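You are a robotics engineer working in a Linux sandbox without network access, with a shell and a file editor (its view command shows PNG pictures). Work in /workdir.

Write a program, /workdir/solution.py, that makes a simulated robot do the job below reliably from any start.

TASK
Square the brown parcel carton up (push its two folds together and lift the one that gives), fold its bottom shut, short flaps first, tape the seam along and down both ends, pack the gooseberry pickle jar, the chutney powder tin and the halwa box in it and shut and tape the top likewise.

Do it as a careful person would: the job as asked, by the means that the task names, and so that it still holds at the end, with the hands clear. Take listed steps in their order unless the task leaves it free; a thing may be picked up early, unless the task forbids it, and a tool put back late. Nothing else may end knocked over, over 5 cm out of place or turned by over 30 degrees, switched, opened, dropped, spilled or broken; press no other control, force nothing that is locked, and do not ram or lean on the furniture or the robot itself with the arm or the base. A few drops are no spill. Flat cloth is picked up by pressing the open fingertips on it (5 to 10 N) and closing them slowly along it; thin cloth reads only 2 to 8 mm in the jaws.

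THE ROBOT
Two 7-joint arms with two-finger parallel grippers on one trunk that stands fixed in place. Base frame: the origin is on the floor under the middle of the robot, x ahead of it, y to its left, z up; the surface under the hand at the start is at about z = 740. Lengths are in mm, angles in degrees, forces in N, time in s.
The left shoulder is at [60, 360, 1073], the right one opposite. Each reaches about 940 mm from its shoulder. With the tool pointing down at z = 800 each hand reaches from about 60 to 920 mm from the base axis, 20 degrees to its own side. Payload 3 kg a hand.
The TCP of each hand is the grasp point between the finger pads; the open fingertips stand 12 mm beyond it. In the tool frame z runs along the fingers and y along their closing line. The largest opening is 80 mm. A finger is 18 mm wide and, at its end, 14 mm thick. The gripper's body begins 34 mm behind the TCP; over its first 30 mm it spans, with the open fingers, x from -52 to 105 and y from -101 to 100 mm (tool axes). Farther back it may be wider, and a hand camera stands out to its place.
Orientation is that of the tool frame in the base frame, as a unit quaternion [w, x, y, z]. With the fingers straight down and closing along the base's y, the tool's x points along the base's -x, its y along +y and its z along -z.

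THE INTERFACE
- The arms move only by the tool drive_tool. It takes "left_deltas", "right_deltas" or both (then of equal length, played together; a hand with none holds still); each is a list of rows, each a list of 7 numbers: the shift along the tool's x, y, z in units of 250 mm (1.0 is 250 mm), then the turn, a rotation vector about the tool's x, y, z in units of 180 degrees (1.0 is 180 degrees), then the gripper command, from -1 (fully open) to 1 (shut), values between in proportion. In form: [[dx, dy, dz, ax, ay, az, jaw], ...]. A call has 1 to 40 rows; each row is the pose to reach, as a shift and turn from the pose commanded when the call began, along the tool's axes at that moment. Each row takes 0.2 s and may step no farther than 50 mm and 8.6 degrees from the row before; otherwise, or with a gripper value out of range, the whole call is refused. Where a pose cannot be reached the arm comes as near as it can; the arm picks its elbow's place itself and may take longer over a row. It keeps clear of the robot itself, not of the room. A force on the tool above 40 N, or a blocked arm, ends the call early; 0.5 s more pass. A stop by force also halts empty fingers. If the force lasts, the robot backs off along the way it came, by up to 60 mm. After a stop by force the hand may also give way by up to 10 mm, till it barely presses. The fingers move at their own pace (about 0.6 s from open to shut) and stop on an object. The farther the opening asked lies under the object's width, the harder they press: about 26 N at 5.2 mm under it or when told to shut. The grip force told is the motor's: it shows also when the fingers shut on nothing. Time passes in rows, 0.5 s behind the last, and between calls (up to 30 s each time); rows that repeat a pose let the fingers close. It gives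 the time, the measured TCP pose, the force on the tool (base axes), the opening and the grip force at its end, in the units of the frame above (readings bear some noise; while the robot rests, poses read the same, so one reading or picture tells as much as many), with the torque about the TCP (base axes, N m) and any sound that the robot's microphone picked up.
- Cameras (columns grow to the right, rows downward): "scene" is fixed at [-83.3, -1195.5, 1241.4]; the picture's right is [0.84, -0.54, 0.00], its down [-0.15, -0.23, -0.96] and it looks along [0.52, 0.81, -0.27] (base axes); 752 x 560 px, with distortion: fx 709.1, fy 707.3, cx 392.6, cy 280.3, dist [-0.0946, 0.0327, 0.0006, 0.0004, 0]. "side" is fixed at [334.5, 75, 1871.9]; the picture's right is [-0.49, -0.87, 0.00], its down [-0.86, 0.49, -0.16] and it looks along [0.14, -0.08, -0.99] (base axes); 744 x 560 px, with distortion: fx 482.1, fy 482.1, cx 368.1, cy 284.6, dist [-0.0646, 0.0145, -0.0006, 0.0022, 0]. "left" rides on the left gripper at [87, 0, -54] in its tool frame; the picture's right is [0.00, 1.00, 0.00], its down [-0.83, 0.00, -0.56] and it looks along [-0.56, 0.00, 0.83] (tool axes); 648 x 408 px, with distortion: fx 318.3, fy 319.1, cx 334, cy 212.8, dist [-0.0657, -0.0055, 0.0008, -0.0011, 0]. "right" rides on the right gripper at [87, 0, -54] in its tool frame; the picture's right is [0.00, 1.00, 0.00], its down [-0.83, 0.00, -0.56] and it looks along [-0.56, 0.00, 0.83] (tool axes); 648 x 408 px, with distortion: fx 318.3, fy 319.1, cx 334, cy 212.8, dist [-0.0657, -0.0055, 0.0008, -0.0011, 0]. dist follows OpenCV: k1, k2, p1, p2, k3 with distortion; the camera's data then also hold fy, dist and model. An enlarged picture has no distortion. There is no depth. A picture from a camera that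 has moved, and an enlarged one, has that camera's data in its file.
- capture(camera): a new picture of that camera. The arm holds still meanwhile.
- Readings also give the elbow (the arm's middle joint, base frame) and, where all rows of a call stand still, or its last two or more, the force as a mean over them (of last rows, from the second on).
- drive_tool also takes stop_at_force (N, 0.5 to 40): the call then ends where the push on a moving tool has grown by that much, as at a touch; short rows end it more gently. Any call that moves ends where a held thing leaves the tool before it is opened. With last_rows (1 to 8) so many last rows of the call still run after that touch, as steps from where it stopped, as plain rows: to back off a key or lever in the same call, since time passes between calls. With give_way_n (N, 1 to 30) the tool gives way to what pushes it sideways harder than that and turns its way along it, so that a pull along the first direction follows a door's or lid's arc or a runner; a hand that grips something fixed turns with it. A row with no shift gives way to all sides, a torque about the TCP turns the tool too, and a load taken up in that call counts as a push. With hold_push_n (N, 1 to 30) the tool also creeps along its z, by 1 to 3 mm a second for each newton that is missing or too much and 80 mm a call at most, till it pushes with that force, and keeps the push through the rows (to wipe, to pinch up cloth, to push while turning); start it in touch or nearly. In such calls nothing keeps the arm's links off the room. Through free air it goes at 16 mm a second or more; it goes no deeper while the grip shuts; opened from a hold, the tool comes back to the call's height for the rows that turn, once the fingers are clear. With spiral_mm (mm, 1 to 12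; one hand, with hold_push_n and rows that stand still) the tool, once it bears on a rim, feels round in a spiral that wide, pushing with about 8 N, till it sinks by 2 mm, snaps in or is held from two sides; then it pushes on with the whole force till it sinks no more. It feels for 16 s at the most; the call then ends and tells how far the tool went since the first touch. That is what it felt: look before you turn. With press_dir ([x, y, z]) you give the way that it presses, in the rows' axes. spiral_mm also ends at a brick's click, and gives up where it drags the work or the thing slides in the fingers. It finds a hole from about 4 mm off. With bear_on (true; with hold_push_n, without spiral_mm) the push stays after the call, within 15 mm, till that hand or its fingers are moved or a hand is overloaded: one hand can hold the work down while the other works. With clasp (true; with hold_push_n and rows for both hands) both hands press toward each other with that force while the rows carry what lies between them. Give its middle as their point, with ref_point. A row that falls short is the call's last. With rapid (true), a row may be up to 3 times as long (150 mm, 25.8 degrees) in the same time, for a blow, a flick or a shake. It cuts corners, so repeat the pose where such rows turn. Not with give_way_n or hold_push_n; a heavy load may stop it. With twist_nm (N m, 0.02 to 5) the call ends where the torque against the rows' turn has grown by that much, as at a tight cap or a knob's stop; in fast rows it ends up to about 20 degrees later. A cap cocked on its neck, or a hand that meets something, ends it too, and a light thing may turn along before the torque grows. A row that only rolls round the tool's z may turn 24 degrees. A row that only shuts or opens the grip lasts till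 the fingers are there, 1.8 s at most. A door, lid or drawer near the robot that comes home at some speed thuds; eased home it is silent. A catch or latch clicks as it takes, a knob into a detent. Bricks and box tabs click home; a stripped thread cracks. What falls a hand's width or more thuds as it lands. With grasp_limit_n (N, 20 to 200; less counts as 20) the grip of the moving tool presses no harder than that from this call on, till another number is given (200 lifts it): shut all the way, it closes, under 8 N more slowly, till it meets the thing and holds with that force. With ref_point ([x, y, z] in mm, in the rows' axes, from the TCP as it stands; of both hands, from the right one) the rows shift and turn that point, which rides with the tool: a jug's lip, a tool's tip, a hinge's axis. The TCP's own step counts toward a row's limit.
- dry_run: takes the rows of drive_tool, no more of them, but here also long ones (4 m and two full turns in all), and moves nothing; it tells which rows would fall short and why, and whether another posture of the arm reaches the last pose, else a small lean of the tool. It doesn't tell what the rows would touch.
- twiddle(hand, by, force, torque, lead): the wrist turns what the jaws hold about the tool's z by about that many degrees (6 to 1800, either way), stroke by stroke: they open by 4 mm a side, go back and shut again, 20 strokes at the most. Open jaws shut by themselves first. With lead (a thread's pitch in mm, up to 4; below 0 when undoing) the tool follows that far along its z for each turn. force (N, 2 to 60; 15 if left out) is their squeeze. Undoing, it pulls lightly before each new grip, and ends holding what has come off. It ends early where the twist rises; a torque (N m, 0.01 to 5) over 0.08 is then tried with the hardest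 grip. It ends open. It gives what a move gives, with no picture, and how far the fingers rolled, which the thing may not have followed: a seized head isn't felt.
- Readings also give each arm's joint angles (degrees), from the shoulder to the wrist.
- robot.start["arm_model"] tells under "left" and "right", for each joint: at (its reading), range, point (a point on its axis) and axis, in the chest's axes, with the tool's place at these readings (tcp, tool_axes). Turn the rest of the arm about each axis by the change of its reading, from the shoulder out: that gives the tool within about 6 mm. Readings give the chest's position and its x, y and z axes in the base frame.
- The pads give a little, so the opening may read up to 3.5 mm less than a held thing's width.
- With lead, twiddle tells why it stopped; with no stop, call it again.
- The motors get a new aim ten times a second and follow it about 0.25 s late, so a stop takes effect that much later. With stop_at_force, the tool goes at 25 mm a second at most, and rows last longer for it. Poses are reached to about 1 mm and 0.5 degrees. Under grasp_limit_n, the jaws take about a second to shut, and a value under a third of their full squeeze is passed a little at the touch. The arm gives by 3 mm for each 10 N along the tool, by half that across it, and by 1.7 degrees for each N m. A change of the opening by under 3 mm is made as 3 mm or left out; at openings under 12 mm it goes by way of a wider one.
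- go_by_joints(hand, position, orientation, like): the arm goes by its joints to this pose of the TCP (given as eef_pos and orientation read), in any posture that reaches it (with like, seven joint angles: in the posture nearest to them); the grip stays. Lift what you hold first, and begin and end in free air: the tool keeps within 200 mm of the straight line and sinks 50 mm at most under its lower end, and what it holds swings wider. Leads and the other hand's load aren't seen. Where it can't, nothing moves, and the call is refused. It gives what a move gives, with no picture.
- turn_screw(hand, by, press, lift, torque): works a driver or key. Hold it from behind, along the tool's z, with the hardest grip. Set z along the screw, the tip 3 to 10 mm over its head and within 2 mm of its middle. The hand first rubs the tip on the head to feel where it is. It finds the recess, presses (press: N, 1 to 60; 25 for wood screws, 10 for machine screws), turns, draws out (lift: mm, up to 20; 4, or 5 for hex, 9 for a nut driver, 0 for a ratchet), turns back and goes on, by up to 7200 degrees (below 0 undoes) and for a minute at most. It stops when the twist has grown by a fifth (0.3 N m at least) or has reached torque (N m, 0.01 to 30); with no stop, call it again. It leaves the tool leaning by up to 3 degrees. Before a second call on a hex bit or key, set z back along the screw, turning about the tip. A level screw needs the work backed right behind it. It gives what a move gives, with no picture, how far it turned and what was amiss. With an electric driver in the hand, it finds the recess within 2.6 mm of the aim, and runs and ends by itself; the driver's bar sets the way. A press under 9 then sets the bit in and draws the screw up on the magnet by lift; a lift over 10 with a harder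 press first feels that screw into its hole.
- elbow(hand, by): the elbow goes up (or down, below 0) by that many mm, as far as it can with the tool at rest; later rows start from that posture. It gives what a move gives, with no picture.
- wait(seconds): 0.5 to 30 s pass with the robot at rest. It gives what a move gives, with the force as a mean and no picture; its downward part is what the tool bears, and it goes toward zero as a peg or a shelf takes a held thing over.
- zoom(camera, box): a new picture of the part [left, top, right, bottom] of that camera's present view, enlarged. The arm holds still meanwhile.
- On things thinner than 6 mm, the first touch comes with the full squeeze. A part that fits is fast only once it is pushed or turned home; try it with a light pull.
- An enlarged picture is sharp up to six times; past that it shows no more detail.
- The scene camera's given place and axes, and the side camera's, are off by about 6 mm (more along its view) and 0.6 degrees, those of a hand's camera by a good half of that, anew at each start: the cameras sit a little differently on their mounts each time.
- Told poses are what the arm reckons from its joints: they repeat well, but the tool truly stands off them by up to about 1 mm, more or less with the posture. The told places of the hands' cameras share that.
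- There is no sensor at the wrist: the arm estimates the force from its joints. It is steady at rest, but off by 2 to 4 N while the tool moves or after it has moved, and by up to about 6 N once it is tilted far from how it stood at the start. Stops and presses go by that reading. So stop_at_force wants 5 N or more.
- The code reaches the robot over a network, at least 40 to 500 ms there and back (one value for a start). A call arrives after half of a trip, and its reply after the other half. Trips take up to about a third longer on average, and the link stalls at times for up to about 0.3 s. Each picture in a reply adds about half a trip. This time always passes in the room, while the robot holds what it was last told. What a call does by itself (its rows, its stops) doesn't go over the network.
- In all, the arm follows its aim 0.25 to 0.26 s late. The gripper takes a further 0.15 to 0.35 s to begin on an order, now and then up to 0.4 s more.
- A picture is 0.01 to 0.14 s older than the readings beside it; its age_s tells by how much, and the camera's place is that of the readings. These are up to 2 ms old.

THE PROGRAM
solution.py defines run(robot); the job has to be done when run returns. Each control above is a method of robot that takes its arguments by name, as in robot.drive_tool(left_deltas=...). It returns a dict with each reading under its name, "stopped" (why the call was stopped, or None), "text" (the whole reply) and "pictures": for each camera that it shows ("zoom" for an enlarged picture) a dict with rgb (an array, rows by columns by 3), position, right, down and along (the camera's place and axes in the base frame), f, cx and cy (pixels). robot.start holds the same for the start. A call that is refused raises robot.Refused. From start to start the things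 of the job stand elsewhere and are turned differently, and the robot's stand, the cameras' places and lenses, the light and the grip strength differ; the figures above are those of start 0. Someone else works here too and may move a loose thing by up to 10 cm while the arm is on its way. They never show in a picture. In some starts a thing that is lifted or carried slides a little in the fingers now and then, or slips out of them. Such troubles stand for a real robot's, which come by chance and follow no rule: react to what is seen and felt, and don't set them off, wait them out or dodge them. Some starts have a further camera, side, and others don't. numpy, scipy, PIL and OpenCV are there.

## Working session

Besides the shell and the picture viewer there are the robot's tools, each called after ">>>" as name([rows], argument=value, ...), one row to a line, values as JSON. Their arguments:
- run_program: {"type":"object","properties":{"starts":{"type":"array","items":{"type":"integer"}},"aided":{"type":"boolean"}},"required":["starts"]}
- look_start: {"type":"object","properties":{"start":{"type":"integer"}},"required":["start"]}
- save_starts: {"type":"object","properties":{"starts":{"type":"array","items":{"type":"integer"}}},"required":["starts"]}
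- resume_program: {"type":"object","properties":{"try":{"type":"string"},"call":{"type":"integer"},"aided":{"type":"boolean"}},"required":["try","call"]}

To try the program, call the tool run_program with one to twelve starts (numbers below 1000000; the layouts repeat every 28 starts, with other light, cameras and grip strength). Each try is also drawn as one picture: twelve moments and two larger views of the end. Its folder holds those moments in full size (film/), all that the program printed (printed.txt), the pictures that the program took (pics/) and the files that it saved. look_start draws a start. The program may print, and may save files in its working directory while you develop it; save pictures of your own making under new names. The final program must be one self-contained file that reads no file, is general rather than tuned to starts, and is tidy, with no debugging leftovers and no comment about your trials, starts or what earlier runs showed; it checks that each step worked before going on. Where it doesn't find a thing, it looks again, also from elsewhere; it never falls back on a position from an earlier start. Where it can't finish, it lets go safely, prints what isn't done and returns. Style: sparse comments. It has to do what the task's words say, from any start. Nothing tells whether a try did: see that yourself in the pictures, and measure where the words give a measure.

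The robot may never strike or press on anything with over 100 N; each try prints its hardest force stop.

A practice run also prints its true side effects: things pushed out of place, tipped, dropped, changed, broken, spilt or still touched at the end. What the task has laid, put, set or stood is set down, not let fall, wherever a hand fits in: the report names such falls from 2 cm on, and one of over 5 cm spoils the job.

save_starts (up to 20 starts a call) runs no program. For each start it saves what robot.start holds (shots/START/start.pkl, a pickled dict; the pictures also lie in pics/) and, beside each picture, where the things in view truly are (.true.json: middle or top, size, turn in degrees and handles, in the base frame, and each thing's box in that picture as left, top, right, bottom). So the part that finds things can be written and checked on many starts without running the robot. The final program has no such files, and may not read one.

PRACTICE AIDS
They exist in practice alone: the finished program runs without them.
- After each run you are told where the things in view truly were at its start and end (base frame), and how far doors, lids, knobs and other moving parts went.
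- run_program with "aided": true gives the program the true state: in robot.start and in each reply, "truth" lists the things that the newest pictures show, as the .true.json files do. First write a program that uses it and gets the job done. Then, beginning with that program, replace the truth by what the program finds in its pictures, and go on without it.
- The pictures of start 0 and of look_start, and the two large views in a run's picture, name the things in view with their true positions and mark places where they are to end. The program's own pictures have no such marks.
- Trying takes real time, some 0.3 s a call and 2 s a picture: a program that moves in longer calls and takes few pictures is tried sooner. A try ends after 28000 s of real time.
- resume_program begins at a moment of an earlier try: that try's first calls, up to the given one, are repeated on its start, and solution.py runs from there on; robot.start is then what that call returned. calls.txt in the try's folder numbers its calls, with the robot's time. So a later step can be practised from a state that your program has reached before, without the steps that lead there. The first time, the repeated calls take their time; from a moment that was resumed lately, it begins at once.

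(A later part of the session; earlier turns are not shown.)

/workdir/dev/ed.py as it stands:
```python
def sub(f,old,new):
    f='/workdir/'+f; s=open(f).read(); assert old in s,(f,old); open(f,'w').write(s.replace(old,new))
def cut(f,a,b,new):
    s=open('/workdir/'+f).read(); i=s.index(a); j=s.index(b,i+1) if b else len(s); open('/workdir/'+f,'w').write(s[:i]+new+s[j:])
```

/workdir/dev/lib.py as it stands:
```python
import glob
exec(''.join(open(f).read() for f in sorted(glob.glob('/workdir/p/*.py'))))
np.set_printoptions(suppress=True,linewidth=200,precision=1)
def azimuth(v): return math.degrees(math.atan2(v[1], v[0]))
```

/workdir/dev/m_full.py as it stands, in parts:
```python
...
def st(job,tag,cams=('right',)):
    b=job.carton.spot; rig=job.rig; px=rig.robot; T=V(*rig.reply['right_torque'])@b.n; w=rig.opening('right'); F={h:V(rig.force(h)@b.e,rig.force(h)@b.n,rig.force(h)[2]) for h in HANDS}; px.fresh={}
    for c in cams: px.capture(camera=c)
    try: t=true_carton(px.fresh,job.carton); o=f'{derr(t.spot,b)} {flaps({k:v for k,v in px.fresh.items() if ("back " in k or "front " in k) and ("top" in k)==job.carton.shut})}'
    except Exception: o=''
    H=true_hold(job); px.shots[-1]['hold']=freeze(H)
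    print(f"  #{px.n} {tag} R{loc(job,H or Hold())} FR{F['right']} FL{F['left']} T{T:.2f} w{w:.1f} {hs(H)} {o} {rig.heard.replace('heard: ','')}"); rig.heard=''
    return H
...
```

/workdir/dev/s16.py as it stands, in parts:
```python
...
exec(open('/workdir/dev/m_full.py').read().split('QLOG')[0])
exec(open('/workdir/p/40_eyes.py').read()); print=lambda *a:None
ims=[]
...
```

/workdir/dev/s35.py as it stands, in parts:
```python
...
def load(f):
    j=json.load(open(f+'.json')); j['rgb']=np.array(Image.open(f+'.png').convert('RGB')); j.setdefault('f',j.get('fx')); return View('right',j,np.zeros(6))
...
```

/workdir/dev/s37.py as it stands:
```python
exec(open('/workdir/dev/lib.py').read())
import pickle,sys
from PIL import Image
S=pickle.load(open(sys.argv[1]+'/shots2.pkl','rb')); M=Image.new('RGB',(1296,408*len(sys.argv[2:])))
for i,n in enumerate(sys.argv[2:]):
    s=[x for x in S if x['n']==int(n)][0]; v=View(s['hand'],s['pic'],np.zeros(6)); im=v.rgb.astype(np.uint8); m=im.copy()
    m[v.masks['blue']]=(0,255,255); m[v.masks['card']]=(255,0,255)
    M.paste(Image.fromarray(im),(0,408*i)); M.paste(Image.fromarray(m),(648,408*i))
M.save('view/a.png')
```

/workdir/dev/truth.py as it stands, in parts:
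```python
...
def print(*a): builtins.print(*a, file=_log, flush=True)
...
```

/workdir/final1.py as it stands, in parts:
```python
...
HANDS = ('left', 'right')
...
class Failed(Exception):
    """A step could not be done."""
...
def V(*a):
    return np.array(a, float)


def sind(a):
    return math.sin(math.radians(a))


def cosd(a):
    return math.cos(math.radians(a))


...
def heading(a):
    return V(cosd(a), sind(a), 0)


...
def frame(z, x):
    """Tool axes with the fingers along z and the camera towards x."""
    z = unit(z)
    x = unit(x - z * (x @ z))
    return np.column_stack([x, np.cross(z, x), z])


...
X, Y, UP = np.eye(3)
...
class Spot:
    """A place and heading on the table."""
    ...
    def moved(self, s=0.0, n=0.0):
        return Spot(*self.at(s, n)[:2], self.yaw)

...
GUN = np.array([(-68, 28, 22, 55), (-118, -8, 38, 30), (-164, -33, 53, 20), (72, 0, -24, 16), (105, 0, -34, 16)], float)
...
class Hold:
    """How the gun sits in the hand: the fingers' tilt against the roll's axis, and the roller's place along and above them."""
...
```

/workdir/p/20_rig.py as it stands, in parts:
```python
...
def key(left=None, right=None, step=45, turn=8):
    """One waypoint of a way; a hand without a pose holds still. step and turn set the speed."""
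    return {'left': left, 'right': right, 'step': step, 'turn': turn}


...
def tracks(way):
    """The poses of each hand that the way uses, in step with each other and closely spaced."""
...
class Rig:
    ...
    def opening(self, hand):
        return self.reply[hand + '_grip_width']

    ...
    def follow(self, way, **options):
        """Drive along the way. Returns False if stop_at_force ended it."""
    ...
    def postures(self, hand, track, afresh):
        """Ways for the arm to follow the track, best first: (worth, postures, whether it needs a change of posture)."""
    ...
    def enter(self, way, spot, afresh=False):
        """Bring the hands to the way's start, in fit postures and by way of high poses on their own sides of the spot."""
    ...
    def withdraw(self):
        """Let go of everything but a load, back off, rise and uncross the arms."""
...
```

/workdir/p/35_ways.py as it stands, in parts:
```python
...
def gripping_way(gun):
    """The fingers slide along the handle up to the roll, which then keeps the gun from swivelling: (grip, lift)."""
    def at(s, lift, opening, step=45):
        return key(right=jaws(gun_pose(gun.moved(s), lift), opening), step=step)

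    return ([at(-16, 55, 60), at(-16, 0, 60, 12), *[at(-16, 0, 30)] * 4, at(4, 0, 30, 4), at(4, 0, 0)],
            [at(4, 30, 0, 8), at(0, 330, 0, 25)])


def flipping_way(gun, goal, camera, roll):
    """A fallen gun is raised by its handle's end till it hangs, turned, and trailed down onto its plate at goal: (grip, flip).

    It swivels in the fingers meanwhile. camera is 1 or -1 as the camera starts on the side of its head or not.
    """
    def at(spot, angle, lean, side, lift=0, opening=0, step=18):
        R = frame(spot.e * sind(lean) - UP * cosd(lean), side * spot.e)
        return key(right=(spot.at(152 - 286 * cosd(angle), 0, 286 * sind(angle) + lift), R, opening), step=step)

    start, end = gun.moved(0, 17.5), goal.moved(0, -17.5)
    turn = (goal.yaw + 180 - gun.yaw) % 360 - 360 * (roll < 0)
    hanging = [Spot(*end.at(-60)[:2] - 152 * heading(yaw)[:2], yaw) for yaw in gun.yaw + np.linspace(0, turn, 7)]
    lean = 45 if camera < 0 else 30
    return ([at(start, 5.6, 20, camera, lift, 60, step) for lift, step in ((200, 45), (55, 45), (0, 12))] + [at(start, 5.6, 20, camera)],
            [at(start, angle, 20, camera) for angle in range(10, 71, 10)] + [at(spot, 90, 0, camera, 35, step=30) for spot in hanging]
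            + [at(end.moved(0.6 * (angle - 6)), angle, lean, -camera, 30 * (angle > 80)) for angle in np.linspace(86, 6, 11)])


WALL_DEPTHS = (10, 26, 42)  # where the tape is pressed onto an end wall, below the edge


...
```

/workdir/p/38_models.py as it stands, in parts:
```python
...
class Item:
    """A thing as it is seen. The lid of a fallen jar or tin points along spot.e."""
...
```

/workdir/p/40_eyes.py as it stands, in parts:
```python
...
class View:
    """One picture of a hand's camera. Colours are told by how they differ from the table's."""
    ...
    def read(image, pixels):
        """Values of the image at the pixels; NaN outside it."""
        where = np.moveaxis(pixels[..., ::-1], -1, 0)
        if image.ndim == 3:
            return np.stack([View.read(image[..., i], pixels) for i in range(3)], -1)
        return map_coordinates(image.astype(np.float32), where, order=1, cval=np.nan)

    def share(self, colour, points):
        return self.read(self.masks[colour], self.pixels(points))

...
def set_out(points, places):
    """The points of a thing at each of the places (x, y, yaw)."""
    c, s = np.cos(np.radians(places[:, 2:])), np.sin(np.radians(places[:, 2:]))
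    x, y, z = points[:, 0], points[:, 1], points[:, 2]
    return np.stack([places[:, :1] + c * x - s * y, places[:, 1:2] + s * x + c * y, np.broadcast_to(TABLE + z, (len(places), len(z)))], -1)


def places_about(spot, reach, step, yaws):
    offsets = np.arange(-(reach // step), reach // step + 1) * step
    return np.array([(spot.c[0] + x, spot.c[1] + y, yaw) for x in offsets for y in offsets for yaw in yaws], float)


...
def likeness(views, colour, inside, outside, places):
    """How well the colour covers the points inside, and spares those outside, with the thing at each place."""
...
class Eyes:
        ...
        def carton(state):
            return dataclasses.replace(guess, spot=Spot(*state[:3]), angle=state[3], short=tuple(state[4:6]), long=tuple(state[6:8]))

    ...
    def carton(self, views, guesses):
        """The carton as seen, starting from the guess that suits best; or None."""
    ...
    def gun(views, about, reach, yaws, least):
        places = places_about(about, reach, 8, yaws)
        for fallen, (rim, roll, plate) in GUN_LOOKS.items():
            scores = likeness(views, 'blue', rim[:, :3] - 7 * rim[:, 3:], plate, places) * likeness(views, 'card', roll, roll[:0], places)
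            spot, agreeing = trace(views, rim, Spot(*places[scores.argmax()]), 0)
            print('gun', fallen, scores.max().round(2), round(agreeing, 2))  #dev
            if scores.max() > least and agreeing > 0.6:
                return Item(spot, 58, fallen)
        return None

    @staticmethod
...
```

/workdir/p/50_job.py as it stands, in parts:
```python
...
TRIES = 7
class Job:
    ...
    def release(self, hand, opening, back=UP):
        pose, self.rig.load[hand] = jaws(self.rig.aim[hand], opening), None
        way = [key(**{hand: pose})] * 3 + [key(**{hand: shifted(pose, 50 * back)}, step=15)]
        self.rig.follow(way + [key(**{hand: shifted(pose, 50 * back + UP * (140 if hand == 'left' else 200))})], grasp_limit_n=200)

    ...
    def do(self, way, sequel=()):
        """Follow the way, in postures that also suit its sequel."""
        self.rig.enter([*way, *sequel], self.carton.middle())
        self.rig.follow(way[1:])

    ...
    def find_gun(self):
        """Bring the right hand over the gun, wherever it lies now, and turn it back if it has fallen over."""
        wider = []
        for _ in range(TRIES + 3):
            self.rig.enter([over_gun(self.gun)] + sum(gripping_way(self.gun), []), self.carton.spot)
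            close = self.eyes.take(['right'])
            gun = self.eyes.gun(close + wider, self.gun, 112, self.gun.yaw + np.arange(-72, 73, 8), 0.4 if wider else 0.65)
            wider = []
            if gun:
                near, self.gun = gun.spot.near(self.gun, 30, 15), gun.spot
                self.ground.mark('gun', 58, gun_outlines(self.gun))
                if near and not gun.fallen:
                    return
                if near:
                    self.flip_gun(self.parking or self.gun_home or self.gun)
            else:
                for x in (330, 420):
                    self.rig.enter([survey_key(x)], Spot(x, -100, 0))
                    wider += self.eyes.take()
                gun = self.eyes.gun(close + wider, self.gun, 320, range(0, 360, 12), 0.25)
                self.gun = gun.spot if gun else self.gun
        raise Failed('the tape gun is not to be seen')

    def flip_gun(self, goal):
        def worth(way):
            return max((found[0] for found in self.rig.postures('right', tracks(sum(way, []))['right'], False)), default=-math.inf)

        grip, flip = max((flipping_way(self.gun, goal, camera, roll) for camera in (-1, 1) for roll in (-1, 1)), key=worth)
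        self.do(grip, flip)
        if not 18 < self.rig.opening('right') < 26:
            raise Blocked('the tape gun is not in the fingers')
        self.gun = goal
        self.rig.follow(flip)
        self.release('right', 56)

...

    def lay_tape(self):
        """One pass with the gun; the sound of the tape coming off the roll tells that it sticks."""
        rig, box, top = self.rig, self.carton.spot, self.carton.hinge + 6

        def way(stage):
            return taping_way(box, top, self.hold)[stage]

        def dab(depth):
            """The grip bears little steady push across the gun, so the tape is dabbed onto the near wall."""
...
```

>>> run_program(starts=[130,125], aided=true)

```text
start 130: the program ran to its end; ended at 359 s after 167 calls; force stops 0; side effects: none; picture: runs/114_start130/film.png
truly, at the start (base frame, mm): brown parcel carton middle [540.0, -110.0, 742.0], turned -90.0 degrees; gooseberry pickle jar middle [552.0, 243.0, 782.0], turned -125.0 degrees; brown parcel carton inside top [495.0, -110.0, 813.0], turned -90.0 degrees; chutney powder tin middle [626.0, 192.0, 783.0], turned -125.0 degrees; halwa box middle [700.0, 141.0, 778.0], turned -125.0 degrees; brown parcel carton back top flap middle [626.0, -250.0, 751.0], turned to 0.0 degrees (shut 90.0, open 0.0); brown parcel carton back wall middle [540.0, -250.0, 751.0], turned to 178.0 degrees (shut 90.0, open 0.0); brown parcel carton front top flap middle [626.0, -110.0, 742.0], turned to 0.0 degrees (shut 90.0, open 0.0); brown parcel carton back bottom flap middle [454.0, -250.0, 751.0], turned to 0.0 degrees (shut 90.0, open 0.0); brown parcel carton left top flap middle [622.0, -80.0, 748.0], turned to 0.0 degrees (shut 90.0, open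 0.0); food board middle [626.0, 192.0, 744.0], turned -125.0 degrees; brown parcel carton right bottom flap middle [458.0, -280.0, 744.0], turned to -0.0 degrees (shut 90.0, open 0.0); brown parcel carton left wall middle [540.0, -80.0, 748.0], turned to 2.0 degrees (shut 90.0, open 0.0); blue tape gun middle [570.0, -480.0, 769.0], turned 10.0 degrees; brown parcel carton front bottom flap middle [454.0, -110.0, 742.0], turned to 0.0 degrees (shut 90.0, open 0.0); brown parcel carton left bottom flap middle [458.0, -80.0, 748.0], turned to 0.0 degrees (shut 90.0, open 0.0)
truly, at the end (base frame, mm): brown parcel carton middle [540.0, -105.0, 742.0], turned -90.0 degrees; gooseberry pickle jar middle [552.0, 243.0, 782.0], turned -125.0 degrees; brown parcel carton inside top [496.0, -104.0, 813.0], turned -90.0 degrees; chutney powder tin middle [626.0, 192.0, 783.0], turned -125.0 degrees; halwa box middle [700.0, 141.0, 778.0], turned -125.0 degrees; blue tape gun middle [579.0, -481.0, 769.0], turned 9.0 degrees; brown parcel carton right bottom flap middle [457.0, -274.0, 744.0], turned to 0.0 degrees (shut 90.0, open 0.0); brown parcel carton right wall middle [540.0, -275.0, 744.0], turned to 2.0 degrees (shut 90.0, open 0.0); brown parcel carton back bottom flap middle [454.0, -244.0, 751.0], turned to 0.0 degrees (shut 90.0, open 0.0); brown parcel carton back wall middle [540.0, -244.0, 751.0], turned to 178.0 degrees (shut 90.0, open 0.0); brown parcel carton right top flap middle [622.0, -275.0, 744.0], turned to 0.0 degrees (shut 90.0, open 0.0); brown parcel carton back top flap middle [626.0, -245.0, 751.0], turned to 0.0 degrees (shut 90.0, open 0.0)
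truly, parts that move: brown parcel carton back top flap turns from 90 (shut) to 0 (open) degrees: 0 at the start, 0 to 0 on the way, 0 at the end; brown parcel carton back wall turns from 90 (shut) to 0 (open) degrees: 178 at the start, 178 to 178 on the way, 178 at the end; brown parcel carton front top flap turns from 90 (shut) to 0 (open) degrees: 0 at the start, 0 to 0 on the way, 0 at the end; brown parcel carton back bottom flap turns from 90 (shut) to 0 (open) degrees: 0 at the start, 0 to 0 on the way, 0 at the end; brown parcel carton left top flap turns from 90 (shut) to 0 (open) degrees: 0 at the start, 0 to 0 on the way, 0 at the end; brown parcel carton right bottom flap turns from 90 (shut) to 0 (open) degrees: -0 at the start, -0 to -0 on the way, 0 at the end; brown parcel carton left wall turns from 90 (shut) to 0 (open) degrees: 2 at the start, 2 to 2 on the way, 2 at the end; brown parcel carton front bottom flap turns from 90 (shut) to 0 (open) degrees: 0 at the start, 0 to 0 on the way, 0 at the end

start 125: the program ran to its end; ended at 491 s after 289 calls; force stops 6, the hardest at 102 N; side effects: none; picture: runs/114_start125/film.png
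truly, at the start (base frame, mm): brown parcel carton middle [657.0, -117.0, 742.0], turned -63.0 degrees; gooseberry pickle jar middle [521.0, 119.0, 782.0], turned -59.0 degrees; brown parcel carton inside top [617.0, -137.0, 813.0], turned -63.0 degrees; chutney powder tin middle [598.0, 165.0, 783.0], turned -59.0 degrees; halwa box middle [675.0, 211.0, 778.0], turned -59.0 degrees; brown parcel carton left bottom flap middle [570.0, -127.0, 748.0], turned to 0.0 degrees (shut 90.0, open 0.0); brown parcel carton front bottom flap middle [580.0, -156.0, 742.0], turned to 0.0 degrees (shut 90.0, open 0.0); brown parcel carton back bottom flap middle [643.0, -281.0, 751.0], turned to 0.0 degrees (shut 90.0, open 0.0); food board middle [598.0, 165.0, 744.0], turned -59.0 degrees; brown parcel carton left wall middle [643.0, -90.0, 748.0], turned to 2.0 degrees (shut 90.0, open 0.0); brown parcel carton right bottom flap middle [660.0, -306.0, 744.0], turned to -0.0 degrees (shut 90.0, open 0.0); brown parcel carton back wall middle [720.0, -242.0, 751.0], turned to 178.0 degrees (shut 90.0, open 0.0); brown parcel carton left top flap middle [717.0, -53.0, 748.0], turned to 0.0 degrees (shut 90.0, open 0.0); brown parcel carton front top flap middle [734.0, -79.0, 742.0], turned to 0.0 degrees (shut 90.0, open 0.0); blue tape gun middle [655.0, -458.0, 769.0], turned 7.0 degrees; brown parcel carton back top flap middle [797.0, -204.0, 751.0], turned to 0.0 degrees (shut 90.0, open 0.0)
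truly, at the end (base frame, mm): brown parcel carton middle [656.0, -110.0, 742.0], turned -57.0 degrees; gooseberry pickle jar middle [521.0, 119.0, 782.0], turned -59.0 degrees; brown parcel carton inside top [618.0, -134.0, 813.0], turned -57.0 degrees; chutney powder tin middle [598.0, 165.0, 783.0], turned -59.0 degrees; halwa box middle [675.0, 211.0, 778.0], turned -59.0 degrees; blue tape gun middle [623.0, -379.0, 792.0], turned -101.0 degrees
truly, parts that move: brown parcel carton left bottom flap turns from 90 (shut) to 0 (open) degrees: 0 at the start, 0 to 0.1 on the way, 0.1 at the end; brown parcel carton front bottom flap turns from 90 (shut) to 0 (open) degrees: 0 at the start, 0 to 0.4 on the way, 0.4 at the end; brown parcel carton back bottom flap turns from 90 (shut) to 0 (open) degrees: 0 at the start, 0 to 0.5 on the way, 0.5 at the end; brown parcel carton left wall turns from 90 (shut) to 0 (open) degrees: 2 at the start, 2 to 2 on the way, 2 at the end; brown parcel carton right bottom flap turns from 90 (shut) to 0 (open) degrees: -0 at the start, -0.1 to 0.1 on the way, -0.1 at the end; brown parcel carton back wall turns from 90 (shut) to 0 (open) degrees: 178 at the start, 178 to 178 on the way, 178 at the end; brown parcel carton left top flap turns from 90 (shut) to 0 (open) degrees: 0 at the start, 0 to 0.1 on the way, 0.1 at the end; brown parcel carton front top flap turns from 90 (shut) to 0 (open) degrees: 0 at the start, 0 to 0.1 on the way, 0.1 at the end
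```

```bash
cd /workdir && for s in 130 125; do grep -v "^item\|halwa\|goose\|chutn\|MOVED\|^gun\|fit\|~~~\|go_by" runs/114_start$s/log.txt | cut -c1-170 | sed 's/tcp\[[^]]*\]//'; done
```

```text
== 0 find the things #0 t0 real0
  #12 gun ('(569.4,-480.1,8.2)', False) None None
  work (490.0,-120.0,233.5)
== 1 push the carton open #17 t22 real22
  #21 gun ('(570.2,-481.5,9.5)', False) (-0.0,-1.6,-0.5) [570.0, -480.0, 769.0]
REVERSE (510.2,-541.5,64.5) [(10, -1, -1), (-101, -1, 1), (5, 1, -1), (-6, 1, 1)]
  #25 grip  F[-1.1  1.4  4.3] w22 c[ 570. -481.  769.] elev-0 az20 z[740.0, 798.0] h-tcp39
  #28 14  F[-0.8 -0.9 -4.6] w22 c[ 472. -623.  926.] elev74 az-74 z[770.0, 1082.0] h-tcp45
  #30 17  F[ 0.8  2.  -4.3] w22 c[ 581. -392.  891.] elev57 az45 z[746.0, 1037.0] h-tcp44
  #32 25  F[-0.6  2.   2.8] w22 c[ 514. -533.  769.] elev-1 az54 z[738.0, 799.0] h-tcp47
  #34 done  F[ 0.   2.2 -1.2] w56 c[ 514. -533.  769.] elev-0 az54 z[740.0, 798.0] h-tcp255
  #38 gun ('(512.1,-530.9,65.4)', True) (1.1,2.7,0.4) [514.0, -533.0, 769.0]
  #42 gun None None [514.0, -533.0, 769.0]
  #52 gun ('(507.6,-528.6,58.5)', True) (1.3,7.7,-6.5) [514.0, -533.0, 769.0]
  #56 gun ('(511.5,-531.7,65.8)', True) (0.2,2.8,0.8) [514.0, -533.0, 769.0]
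FLIP (511.5,-531.7,65.8) [(-15, -1, -1), (-9, -1, 1), (-308, 1, -1), (19, 1, 1)]
  #60 grip  F[ 0.7 -0.1  1.7] w22 c[ 512. -532.  769.] elev-0 az55 z[740.0, 798.0] h-tcp40
  #63 14  F[ 0.5  0.6 -5.5] w22 c[ 490. -496.  925.] elev76 az140 z[769.0, 1081.0] h-tcp45
  #65 17  F[-0.8 -0.3  6.4] w22 c[ 717. -463.  886.] elev65 az30 z[732.0, 1040.0] h-tcp46
  #67 25  F[1.5 1.  3.8] w22 c[ 580. -481.  769.] elev-0 az20 z[739.0, 799.0] h-tcp49
  #69 done  F[-0.6 -0.8 -0.5] w56 c[ 579. -481.  769.] elev-0 az20 z[740.0, 798.0] h-tcp256
  #73 gun ('(579.5,-482.7,9.1)', False) (0.2,-1.7,-0.9) [579.0, -481.0, 769.0]
REVERSE (460.2,-631.5,-60.5) [(-69, -1, -1), (7, -1, 1), (-12, 1, -1), (-13, 1, 1)]
  #77 grip  F[0.  1.2 0. ] w22 c[ 579. -482.  769.] elev-0 az20 z[740.0, 798.0] h-tcp40
  #80 14  F[ 1.5  1.  -4.3] w22 c[ 415. -551.  926.] elev73 az157 z[770.0, 1082.0] h-tcp45
  #82 17  F[ 0.2  0.  -5. ] w22 c[ 541. -773.  887.] elev58 az-80 z[740.0, 1035.0] h-tcp45
  #84 25  F[ 1.4 -4.   2. ] w22 c[ 466. -640.  769.] elev-1 az-70 z[739.0, 799.0] h-tcp49
  #86 done  F[ 1.5 -1.6 -1.7] w56 c[ 465. -640.  769.] elev-0 az-71 z[740.0, 798.0] h-tcp255
  #90 gun None None [465.0, -640.0, 769.0]
  #100 gun ('(469.0,-639.7,301.4)', True) None None
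  #104 gun ('(468.5,-639.5,301.6)', True) (1.3,3.3,1.6) [465.0, -640.0, 769.0]
FLIP (468.5,-639.5,301.6) [(-85, -1, -1), (-2, -1, 1), (2, 1, -1), (-229, 1, 1)]
  #108 grip  F[-0.2 -0.9  1.9] w22 c[ 467. -639.  769.] elev-0 az-70 z[740.0, 798.0] h-tcp38
  #111 14  F[ 0.9 -0.3 -3.7] w22 c[ 479. -498.  930.] elev73 az153 z[774.0, 1086.0] h-tcp42
  #113 17  F[ 0.3 -1.6  8.7] w22 c[ 712. -462.  887.] elev66 az32 z[732.0, 1041.0] h-tcp42
  #115 25  F[ 0.2 -1.2  6.3] w22 c[ 577. -482.  770.] elev-2 az20 z[736.0, 804.0] h-tcp45
  #117 done  F[ 0.6 -1.8 -1.3] w56 c[ 575. -483.  769.] elev-0 az20 z[740.0, 798.0] h-tcp254
  #121 gun ('(575.5,-484.2,9.1)', False) (0.3,-1.3,0.1) [575.0, -483.0, 769.0]
REVERSE (480.2,-591.5,159.5) [(13, -1, -1), (-279, -1, 1), (3, 1, -1), (-12, 1, 1)]
  #125 grip  F[-0.1 -0.3  1.2] w22 c[ 575. -484.  769.] elev-0 az20 z[740.0, 798.0] h-tcp39
  #127 14  F[-0.2  0.2 -4.1] w22 c[ 570. -625.  929.] elev72 az15 z[773.0, 1085.0] h-tcp43
  #129 17  F[-1.2  2.6 -4.4] w22 c[ 331. -536.  889.] elev59 az139 z[741.0, 1037.0] h-tcp44
  #131 25  F[-2.8  2.1  2.5] w22 c[ 471. -589.  769.] elev-1 az150 z[738.0, 799.0] h-tcp49
  #133 done  F[ 1.1  1.3 -1.6] w56 c[ 471. -588.  769.] elev-0 az149 z[740.0, 798.0] h-tcp256
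  #137 gun None None [471.0, -588.0, 769.0]
  #147 gun ('(463.0,-585.3,160.3)', True) (8.4,0.2,0.3) [471.0, -588.0, 769.0]
  #151 gun ('(470.3,-590.7,161.3)', True) (-0.3,2.8,1.3) [471.0, -588.0, 769.0]
FLIP (470.3,-590.7,161.3) [(-9, -1, -1), (-6, -1, 1), (-307, 1, -1), (21, 1, 1)]
  #155 grip  F[ 0.2 -0.7  0.6] w22 c[ 470. -590.  769.] elev-0 az151 z[740.0, 798.0] h-tcp40
  #157 14  F[-0.2  0.4 -4.4] w22 c[ 483. -496.  925.] elev74 az144 z[768.0, 1081.0] h-tcp46
  #159 17  F[ 1.8 -0.8  4.8] w22 c[ 718. -459.  885.] elev63 az33 z[733.0, 1038.0] h-tcp46
  #161 25  F[ 1.9 -1.   5.3] w22 c[ 580. -480.  770.] elev-1 az20 z[737.0, 803.0] h-tcp49
  #163 done  F[-0.7  0.4 -1.1] w56 c[ 579. -481.  769.] elev-0 az20 z[740.0, 798.0] h-tcp255
  #167 gun ('(579.8,-482.8,9.1)', False) (0.5,-1.9,0.1) [579.0, -481.0, 769.0]
Traceback (most recent call last):
  File "solution.py", line 2021, in run
    print(f'== {i} {name} #{px.n} t{px.t:.0f} real{time.time()-t0:.0f}'); job.perform(step,test)
  File "solution.py", line 1546, in perform
    self.attempt(action)
  File "solution.py", line 1553, in attempt
    action()
  File "solution.py", line 2082, in experiment
    raise Failed('end of experiment')
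<run_path>.Failed: end of experiment

== end #167 t358 real423
== 0 find the things #0 t0 real0
  #12 gun ('(652.9,-457.2,5.3)', False) None None
  work (570.0,-140.0,227.0)
== 1 push the carton open #17 t20 real21
  #21 gun ('(652.9,-459.2,6.4)', False) (-2.2,-0.9,-0.6) [655.0, -458.0, 769.0]
REVERSE (592.9,-519.2,61.4) [(21, -1, -1), (-78, -1, 1), (7, 1, -1), (-18, 1, 1)]
  #25 grip  F[ 0.8 -1.   3.3] w22 c[ 655. -458.  769.] elev-0 az17 z[740.0, 798.0] h-tcp41
  #28 14  F[-0.2 -0.7 -4.4] w22 c[ 560. -578.  921.] elev79 az-47 z[766.0, 1076.0] h-tcp46
  #30 17  F[1.5 0.5 1.9] w22 c[ 676. -368.  889.] elev55 az43 z[745.0, 1033.0] h-tcp51
  #32 25  F[0.4 0.3 1.2] w22 c[ 602. -505.  769.] elev-1 az50 z[737.0, 800.0] h-tcp56
  #34 done  F[-0.2  1.8 -0.6] w56 c[ 600. -506.  767.] elev-4 az51 z[727.0, 808.0] h-tcp265
  #38 gun ('(596.0,-503.7,60.1)', True) (0.1,4.6,-0.9) [600.0, -506.0, 767.0]
  #42 gun None None [600.0, -506.0, 767.0]
  #52 gun ('(595.2,-502.9,59.0)', True) (0.4,5.8,-2.0) [600.0, -506.0, 767.0]
  #56 gun ('(595.1,-503.1,59.1)', True) (0.2,5.7,-1.9) [600.0, -506.0, 767.0]
FLIP (595.1,-503.1,59.1) [(-13, -1, -1), (-4, -1, 1), (-313, 1, -1), (11, 1, 1)]
  #60 grip  F[0.  1.5 0.5] w22 c[ 597. -504.  767.] elev-4 az48 z[728.0, 807.0] h-tcp40
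  #63 14  F[-0.1  1.9 -2.9] w22 c[ 593. -466.  922.] elev79 az122 z[766.0, 1077.0] h-tcp47
  #65 17  F[-0.2  0.5  4. ] w22 c[ 811. -446.  887.] elev66 az30 z[732.0, 1041.0] h-tcp50
  #67 25  F[2.  1.6 0.3] w22 c[ 668. -458.  774.] elev2 az17 z[739.0, 808.0] h-tcp53
  #69 done  F[ 0.9  0.4 -0.3] w56 c[ 667. -460.  769.] elev-0 az18 z[740.0, 798.0] h-tcp257
  #73 gun ('(664.8,-460.9,7.2)', False) (-2.3,-0.6,-0.8) [667.0, -460.0, 769.0]
REVERSE (542.9,-609.2,-63.6) [(-107, -1, -1), (18, -1, 1), (-9, 1, -1), (-18, 1, 1)]
  #77 grip  F[0.3 1.6 3.2] w22 c[ 667. -460.  769.] elev-0 az18 z[740.0, 798.0] h-tcp42
  #80 14  F[ 0.9 -0.9 -4.7] w22 c[ 515. -551.  922.] elev79 az-171 z[767.0, 1077.0] h-tcp45
  #82 17  F[0.5 0.1 0.9] w22 c[ 619. -755.  883.] elev60 az-83 z[734.0, 1033.0] h-tcp52
  #84 25  F[ 0.3 -0.2  2.8] w22 c[ 552. -624.  769.] elev-1 az-74 z[739.0, 799.0] h-tcp56
  #86 done  F[ 1.1 -0.1  0.1] w56 c[ 552. -622.  767.] elev-4 az-74 z[727.0, 808.0] h-tcp265
  #90 gun None None [552.0, -622.0, 767.0]
  #100 gun ('(552.0,-619.6,300.3)', True) None None
  #104 gun ('(551.8,-619.4,300.2)', True) (-2.4,1.0,3.2) [552.0, -622.0, 767.0]
FLIP (551.8,-619.4,300.2) [(-44, -1, -1), (-10, -1, 1), (20, 1, -1), (-306, 1, 1)]
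  #108 grip  F[-1.1 -1.4  1.5] w22 c[ 552. -622.  767.] elev-4 az-71 z[728.0, 807.0] h-tcp43
  #111 14  F[-0.2  2.  -3.4] w22 c[ 586. -467.  918.] elev77 az131 z[762.0, 1074.0] h-tcp51
  #113 17  F[ 0.1 -1.   2.3] w22 c[ 814. -447.  885.] elev65 az27 z[731.0, 1039.0] h-tcp52
  #115 25  F[ 0.2  1.9 -0.9] w22 c[ 668. -457.  773.] elev1 az17 z[740.0, 806.0] h-tcp55
  #117 done  F[1.2 1.2 0.6] w56 c[ 668. -460.  769.] elev-0 az17 z[740.0, 798.0] h-tcp256
  #121 gun ('(665.4,-461.4,5.9)', False) (-2.8,-1.0,-1.1) [668.0, -460.0, 769.0]
REVERSE (562.9,-569.2,156.4) [(-272, -1, -1), (-301, -1, 1), (2, 1, -1), (-20, 1, 1)]
   #122 dry right hand would fall short: row 27, 28, 29, 30, 31, 34, 35, 36, 37, 38, 39, 40 (row 27: joint 7 at its end (1 is at the shoulder); short by 0.0 mm and 8.0 de
  #128 grip  F[2.2 0.  1.6] w22 c[ 668. -461.  769.] elev-0 az17 z[740.0, 798.0] h-tcp42
  #130 14  F[ 2.   0.3 -4.8] w22 c[ 622. -596.  921.] elev80 az54 z[767.0, 1076.0] h-tcp46
  #132 17  F[-1.2  0.9 -3.5] w22 c[ 441. -516.  872.] elev71 az123 z[717.0, 1028.0] h-tcp49
  #134 25  F[-0.4  2.2  0.7] w22 c[ 547. -562.  768.] elev-1 az145 z[735.0, 801.0] h-tcp56
  #136 done  F[0.9 0.8 0.4] w56 c[ 548. -564.  767.] elev-4 az146 z[727.0, 808.0] h-tcp254
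  #140 gun None None [548.0, -564.0, 767.0]
  #150 gun ('(548.0,-565.6,159.3)', True) (-0.6,1.5,3.3) [548.0, -564.0, 767.0]
  #154 gun ('(545.5,-563.4,158.7)', True) (2.5,0.5,2.7) [548.0, -564.0, 767.0]
FLIP (545.5,-563.4,158.7) [(-75, -1, -1), (-3, -1, 1), (-314, 1, -1), (12, 1, 1)]
  #158 grip  F[1.4 0.3 1.8] w22 c[ 549. -563.  767.] elev-4 az147 z[728.0, 807.0] h-tcp38
   #159 t299 drive  31 L[-0.5  1.8 -2.3] 80 R[ 0.7 -0.1  0.2] 0  stopped in row 30 (right hand): the held thing left the tool; the commanded pose is now th
Interrupted: stopped in row 30 (right hand): the held thing left the tool; the commanded pose is now the measured one
  #170 gun None None [623.0, -364.0, 792.0]
  #180 gun ('(626.4,-188.9,93.6)', False) (-172.0,-33.1,-164.4) [623.0, -364.0, 792.0]
  #184 gun ('(604.8,-172.8,92.1)', False) (-183.2,-57.5,-165.9) [623.0, -364.0, 792.0]
REVERSE (544.8,-232.8,147.1) [(21, -1, -1), (-164, -1, 1), (-121, 1, -1), (22, 1, 1)]
   #187 t338 drive  10 L[-0.2  0.1 -3. ] 80 R[ 1.2  0.1 -0.8] 60  stopped in row 9 (right hand): the force on the tool passed its limit at 40 N (the reading
Interrupted: stopped in row 9 (right hand): the force on the tool passed its limit at 40 N (the readings are from after the stop); the commanded pose is now the measured 
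  #198 gun ('(664.9,-197.0,79.1)', True) (-186.2,9.5,-179.9) [620.0, -378.0, 792.0]
  #202 gun ('(676.8,-198.6,79.1)', True) (-187.0,21.5,-179.9) [620.0, -378.0, 792.0]
FLIP (676.8,-198.6,79.1) [(18, -1, -1), (-70, -1, 1), (-241, 1, -1), (9, 1, 1)]
   #206 t370 drive  10 L[ 1.1  1.1 -1.6] 80 R[1.1 0.8 5.2] 60  stopped in row 6 (right hand): the force on the tool passed its limit at 70 N (the reading
Interrupted: stopped in row 6 (right hand): the force on the tool passed its limit at 70 N (the readings are from after the stop); the commanded pose is now the measured 
  #217 gun ('(665.9,-196.3,79.2)', True) (-186.2,10.6,-179.8) [620.0, -377.0, 792.0]
  #221 gun ('(671.5,-197.9,75.3)', True) (-185.6,16.4,176.3) [620.0, -377.0, 792.0]
FLIP (671.5,-197.9,75.3) [(18, -1, -1), (-71, -1, 1), (-241, 1, -1), (9, 1, 1)]
   #225 t398 drive  10 L[-0.4  1.7 -1. ] 80 R[1.1 0.7 1.1] 60  stopped in row 5 (right hand): the force on the tool passed its limit at 102 N (the readin
Interrupted: stopped in row 5 (right hand): the force on the tool passed its limit at 102 N (the readings are from after the stop); the commanded pose is now the measured
  #236 gun ('(668.8,-196.6,77.2)', True) (-186.4,13.4,178.2) [620.0, -377.0, 792.0]
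  #240 gun ('(676.2,-205.3,78.8)', True) (-179.2,22.4,179.8) [620.0, -377.0, 792.0]
FLIP (676.2,-205.3,78.8) [(18, -1, -1), (-71, -1, 1), (-241, 1, -1), (9, 1, 1)]
   #244 t425 drive  10 L[ 0.7  0.7 -0.7] 80 R[-0.5 -0.9  3.1] 60  stopped in row 7 (right hand): the force on the tool passed its limit at 69 N (the reading
Interrupted: stopped in row 7 (right hand): the force on the tool passed its limit at 69 N (the readings are from after the stop); the commanded pose is now the measured 
  #255 gun ('(667.8,-197.7,78.1)', True) (-186.5,13.6,178.1) [622.0, -379.0, 792.0]
  #259 gun ('(670.2,-198.4,76.4)', True) (-186.2,16.1,176.4) [622.0, -379.0, 792.0]
FLIP (670.2,-198.4,76.4) [(18, -1, -1), (-71, -1, 1), (-240, 1, -1), (9, 1, 1)]
   #263 t455 drive  10 L[ 0.4  0.7 -1.5] 80 R[1.  0.8 1.8] 60  stopped in row 5 (right hand): the force on the tool passed its limit at 89 N (the reading
Interrupted: stopped in row 5 (right hand): the force on the tool passed its limit at 89 N (the readings are from after the stop); the commanded pose is now the measured 
  #274 gun ('(666.7,-196.7,78.4)', True) (-186.3,12.6,178.4) [622.0, -378.0, 792.0]
  #278 gun ('(667.6,-196.9,77.9)', True) (-186.3,13.5,177.9) [622.0, -378.0, 792.0]
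FLIP (667.6,-196.9,77.9) [(18, -1, -1), (-71, -1, 1), (-240, 1, -1), (9, 1, 1)]
   #282 t482 drive  10 L[ 0.1 -0.3 -1.8] 80 R[-0.3  0.8  4.3] 60  stopped in row 6 (right hand): the force on the tool passed its limit at 50 N (the reading
Interrupted: stopped in row 6 (right hand): the force on the tool passed its limit at 50 N (the readings are from after the stop); the commanded pose is now the measured 
Traceback (most recent call last):
  File "solution.py", line 2021, in run
    print(f'== {i} {name} #{px.n} t{px.t:.0f} real{time.time()-t0:.0f}'); job.perform(step,test)
  File "solution.py", line 1549, in perform
    raise Failed(f'it did not work in {TRIES} tries')
<run_path>.Failed: it did not work in 7 tries

== end #289 t490 real561
```

```bash
cd /workdir && export OMP_NUM_THREADS=1 && python3 dev/s37.py runs/114_start125 170 202; grep "^gun" runs/114_start125/log.txt | tail -32 | tr '\n' ';'
```

```text
gun True 0.95 0.87;gun False 0.9 0.92;gun False 0.0 0.77;gun True 0.0 0.8;gun False 0.18 0.64;gun True 0.75 0.81;gun False 0.17 0.66;gun True 0.78 0.77;gun False 0.04 0.66;gun True 0.44 0.7;gun False 0.5 0.76;gun False 0.46 0.83;gun False 0.63 0.7;gun True 0.77 0.81;gun False 0.59 0.93;gun True 0.77 0.91;gun False 0.63 0.7;gun True 0.77 0.76;gun False 0.6 0.83;gun True 0.77 0.91;gun False 0.62 0.75;gun True 0.77 0.85;gun False 0.6 0.73;gun True 0.77 0.83;gun False 0.63 0.79;gun True 0.77 0.83;gun False 0.6 0.63;gun True 0.77 0.94;gun False 0.62 0.81;gun True 0.77 0.85;gun False 0.59 0.73;gun True 0.77 0.85;
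```

View /workdir/view/a.png

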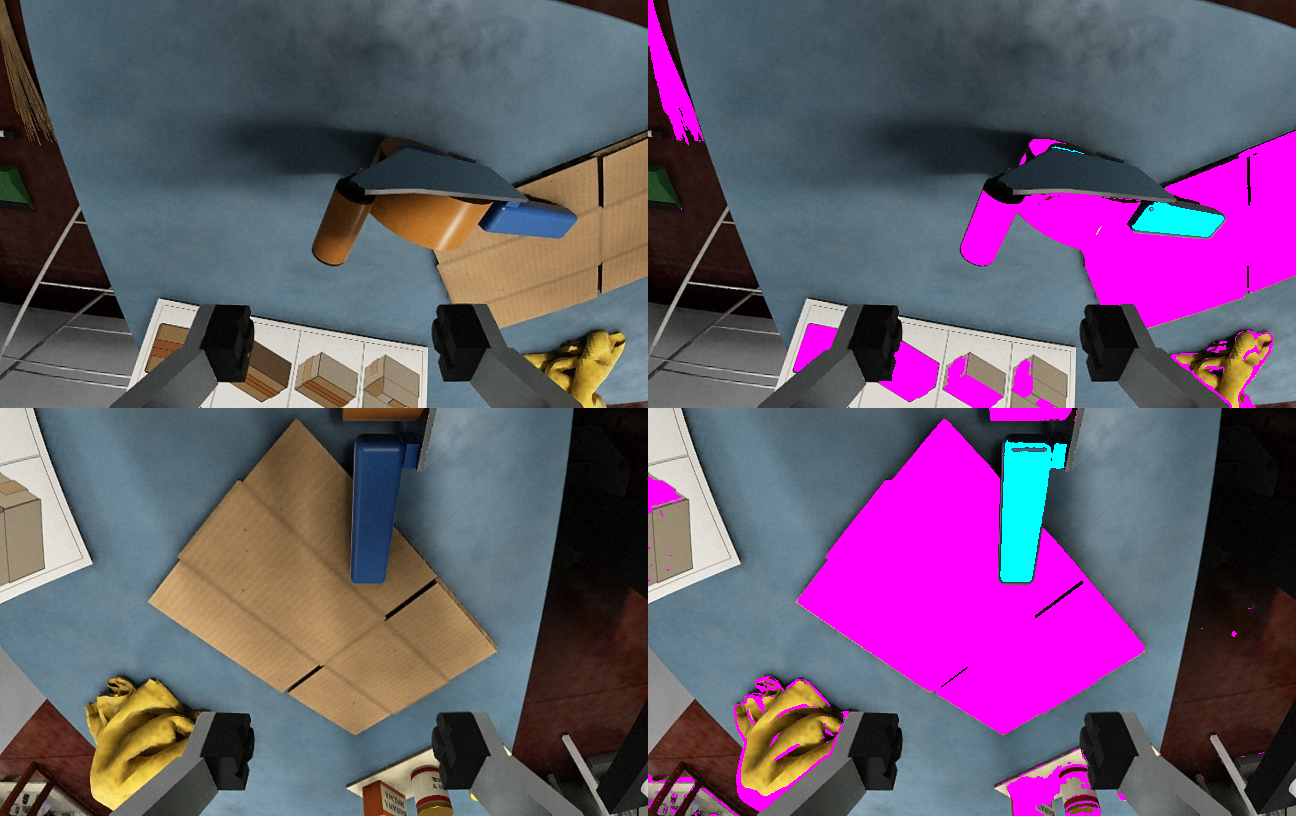

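```bash
cd /workdir && export OMP_NUM_THREADS=1 && python3 - <<'E'
exec(open('dev/ed.py').read())
sub('p/40_eyes.py',"""            print('gun', fallen, scores.max().round(2), round(agreeing, 2))  #dev
            if scores.max() > least and agreeing > 0.6:
                return Item(spot, 58, fallen)
        return None
""",'''            core = set_out(blue[blue[:, 0] > -10], V(*spot.c[:2], spot.yaw)[None])[0]
            print('gun', fallen, scores.max().round(2), round(agreeing, 2), np.round([view.share('blue', core).mean() for view in views], 1))  #dev
            if scores.max() > least and agreeing > 0.6 and any(view.share('blue', core).mean() > 0.5 for view in views):
                return Item(spot, 58, fallen)
        return None

    @staticmethod
    def gun_on_edge(views, about):
        """The spot of the gun if it stands on the rim of its roll, or None."""
        handle = np.array([(s, n, 76 + 0.38 * s) for s in range(-140, -59, 10) for n in (-5, 5)], float)
        band, beside = (np.array([(36 + 50 * sind(a), n, 55 + 50 * cosd(a)) for a in range(-45, 46, 15) for n in across], float)
                        for across in ((-15, 0, 15), (-75, 75)))
        places = places_about(about, 320, 10, range(0, 360, 10))
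        scores = likeness(views, 'blue', handle, handle[:0], places)
        places, scores = places[scores > 0.3], scores[scores > 0.3]
        scores *= likeness(views, 'card', band, beside, places)
        print('edge', scores.max(initial=0))  #dev
        return Spot(*places[scores.argmax()]) if scores.max(initial=0) > 0.3 else None
''')
sub('p/40_eyes.py',"""            scores = likeness(views, 'blue', rim[:, :3] - 7 * rim[:, 3:], plate, places) * likeness""","""            blue = rim[:, :3] - 7 * rim[:, 3:]
            scores = likeness(views, 'blue', blue, plate, places) * likeness""")
sub('p/35_ways.py','''    return ([at(-16, 55, 60), at(-16, 0, 60, 12), *[at(-16, 0, 30)] * 4, at(4, 0, 30, 4), at(4, 0, 0)],
            [at(4, 30, 0, 8), at(0, 330, 0, 25)])
''','''    return ([at(-16, 55, 60)], [at(-16, 0, 60, 5)], [*[at(-16, 0, 30)] * 4, at(4, 0, 30, 4), at(4, 0, 0)],
            [at(4, 30, 0, 8), at(0, 330, 0, 25)])


def tipping_way(gun, side):
    """The shut fingers push over a gun that stands on edge: (approach, push, retreat)."""
    def at(n, z, step):
        return key(right=(gun.at(25, side * n, z), frame(-UP, -gun.e), 0), step=step)

    return [at(-65, 260, 45), at(-65, 175, 30)], [at(-65, 98, 5), at(35, 98, 5)], [at(35, 260, 30)]
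''')
sub('p/35_ways.py','''which then keeps the gun from swivelling: (grip, lift)."""''','''which keeps the gun from swivelling: (approach, descend, grip, lift)."""''')
cut('p/35_ways.py','def flipping_way',"WALL_DEPTHS = ",'''def flipping_way(gun, goal, camera, roll):
    """A fallen gun is raised by its handle's end till it hangs, turned, and trailed down onto its plate at goal.

    It swivels in the fingers meanwhile. camera and roll are 1 or -1. The parts are those of gripping_way.
    """
    def at(spot, angle, lean, side, lift=0, opening=0, step=18):
        R = frame(spot.e * sind(lean) - UP * cosd(lean), side * spot.e)
        return key(right=(spot.at(152 - 280 * cosd(angle), 0, 280 * sind(angle) + lift), R, opening), step=step)

    start, end = gun.moved(0, 17.5), goal.moved(0, -17.5)
    turn = (goal.yaw + 180 - gun.yaw) % 360 - 360 * (roll < 0)
    hanging = [Spot(*end.at(-60)[:2] - 152 * heading(yaw)[:2], yaw) for yaw in gun.yaw + np.linspace(0, turn, 7)]
    lean = 45 if camera < 0 else 33
    flip = [at(start, angle, 20, camera) for angle in range(10, 71, 10)] + [at(spot, 90, 0, camera, 40, step=30) for spot in hanging]
    flip += [at(end.moved(0.6 * angle - 14), angle, lean, -camera, 35 if angle > 80 else 2) for angle in np.linspace(86, 6, 11)]
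    return ([at(start, 6, 20, camera, lift, 60, 45) for lift in (200, 55)], [at(start, 6, 20, camera, 0, 60, 5)],
            [at(start, 6, 20, camera)], flip)


''')
sub('p/50_job.py',"""                gun = self.eyes.gun(close + wider, self.gun, 320, range(0, 360, 12), 0.25)
                self.gun = gun.spot if gun else self.gun
""","""                gun = self.eyes.gun(close + wider, self.gun, 320, range(0, 360, 12), 0.25)
                on_edge = None if gun else self.eyes.gun_on_edge(close + wider, self.gun)
                self.gun = gun.spot if gun else on_edge or self.gun
                if on_edge:
                    self.tip_gun()
                    wider = []
""")
cut('p/50_job.py',"    def flip_gun(self, goal):","    def lay_tape(self):",'''    def tip_gun(self):
        approach, push, retreat = tipping_way(self.gun, math.copysign(1, (self.gun.c - self.carton.spot.c) @ self.gun.n))
        self.do(approach, push + retreat)
        self.rig.follow(push, stop_at_force=15)
        self.rig.follow(retreat)

    def raise_gun(self, way):
        """Take the gun by its handle and follow the rest of the way; tell whether that has worked."""
        approach, descend, grip, lift = way
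        try:
            self.rig.follow(approach)
            if self.rig.follow(descend, stop_at_force=15) and self.rig.follow(grip) and 18 < self.rig.opening('right') < 26:
                return self.rig.follow(lift)
        except Blocked as mishap:
            print('Interrupted:', mishap)
        self.rig.withdraw()
        return False

    def flip_gun(self, goal):
        def worth(way):
            return max((found[0] for found in self.rig.postures('right', tracks(sum(way, []))['right'], False)), default=-math.inf)

        way = max((flipping_way(self.gun, goal, camera, roll) for camera in (-1, 1) for roll in (-1, 1)), key=worth)
        self.rig.enter(sum(way, []), self.carton.spot)
        if self.raise_gun(way):
            self.release('right', 56)
            self.gun = goal

    def take_gun(self):
        for _ in range(TRIES):
            self.find_gun()
            self.gun_home, self.hold = self.gun_home or self.gun, Hold()
            if self.raise_gun(gripping_way(self.gun)):
                self.rig.load['right'] = GUN
                return
        raise Failed('the tape gun cannot be gripped')

''')
E
cat > dev/s38.py <<'E'
exec(open('/workdir/dev/lib.py').read())
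import pickle,builtins,warnings,time,sys; warnings.simplefilter('ignore'); P=builtins.print; L=[]; print=lambda *a:L.append(a)
d=sys.argv[1]; S=pickle.load(open(d+'/shots2.pkl','rb')); st=pickle.load(open(d+'/state1.pkl','rb'))
for grp in sys.argv[2:]:
    a,b=map(int,grp.split('-')); ss=[s for s in S if a<=s['n']<=b and s['hand'] in HANDS]; views=[View(s['hand'],s['pic'],st['mounts'][s['hand']]) for s in ss]
    x=[s['truth']['blue tape gun'] for s in ss if 'blue tape gun' in s['truth']][0]; t=Spot(*x['centre'][:2],x['yaw']); L.clear()
    g=Eyes.gun(views,t.moved(40,40),320,range(0,360,12),0.25); t0=time.time(); e=Eyes.gun_on_edge(views,t.moved(40,40))
    P(grp,len(views),x['centre'],x['yaw'],'flat',g and (g.spot.c[:2],round(g.spot.yaw),g.fallen),'edge',e and (e.c[:2],e.yaw),L,round(time.time()-t0,1))
E
python3 dev/s38.py runs/114_start125 170-180 42-52 90-100 140-150 184-184 202-202| sed 's/np.float64//g;s/array//g'
```

```text
170-180 5 [623.0, -364.0, 792.0] -102.0 flat None edge (([ 623.8, -361.4]), (260.0)) [('gun', False, (0.49), 0.78, ([nan,  0.,  0.,  0.,  0.], dtype=float32)), ('gun', True, (0.62), 0.71, ([0., 0., 0., 0., 0.], dtype=float32)), ('edge', (0.7729788193818069))] 0.4
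42-52 5 [600.0, -506.0, 767.0] 61.0 flat (([ 595.2, -502.8]), 59, True) edge None [('gun', False, (0.13), 0.76, ([0.3, nan, 0.3, nan, 0.3], dtype=float32)), ('gun', True, (0.7), 0.89, ([1. , nan, 0.9, nan, 1. ], dtype=float32)), ('edge', (0.24781132892843205))] 0.4
90-100 5 [552.0, -622.0, 767.0] -63.0 flat (([ 552. , -619.6]), 300, True) edge None [('gun', False, (0.16), 0.67, ([0.3, nan, 0.3, nan, 0.3], dtype=float32)), ('gun', True, (0.83), 0.8, ([ 1., nan,  1., nan,  1.], dtype=float32)), ('edge', (0.27240466754267345))] 0.4
140-150 5 [548.0, -564.0, 767.0] 156.0 flat (([ 548. , -565.6]), 159, True) edge None [('gun', False, (0.17), 0.7, ([nan, nan, 0.3, nan, 0.3], dtype=float32)), ('gun', True, (0.76), 0.82, ([ 1., nan,  1., nan,  1.], dtype=float32)), ('edge', (0.26167719584009763))] 0.4
184-184 1 [623.0, -364.0, 792.0] -102.0 flat None edge (([ 663.8, -171.4]), (80.0)) [('gun', False, (0.59), 0.85, ([0.], dtype=float32)), ('gun', True, (0.77), 0.91, ([0.], dtype=float32)), ('edge', (0.7857142686843872))] 0.1
202-202 1 [620.0, -378.0, 792.0] -101.0 flat None edge (([ 661.6, -174.9]), (80.0)) [('gun', False, (0.58), 0.85, ([0.], dtype=float32)), ('gun', True, (0.77), 0.91, ([0.], dtype=float32)), ('edge', (0.6984126884785908))] 0.1
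```

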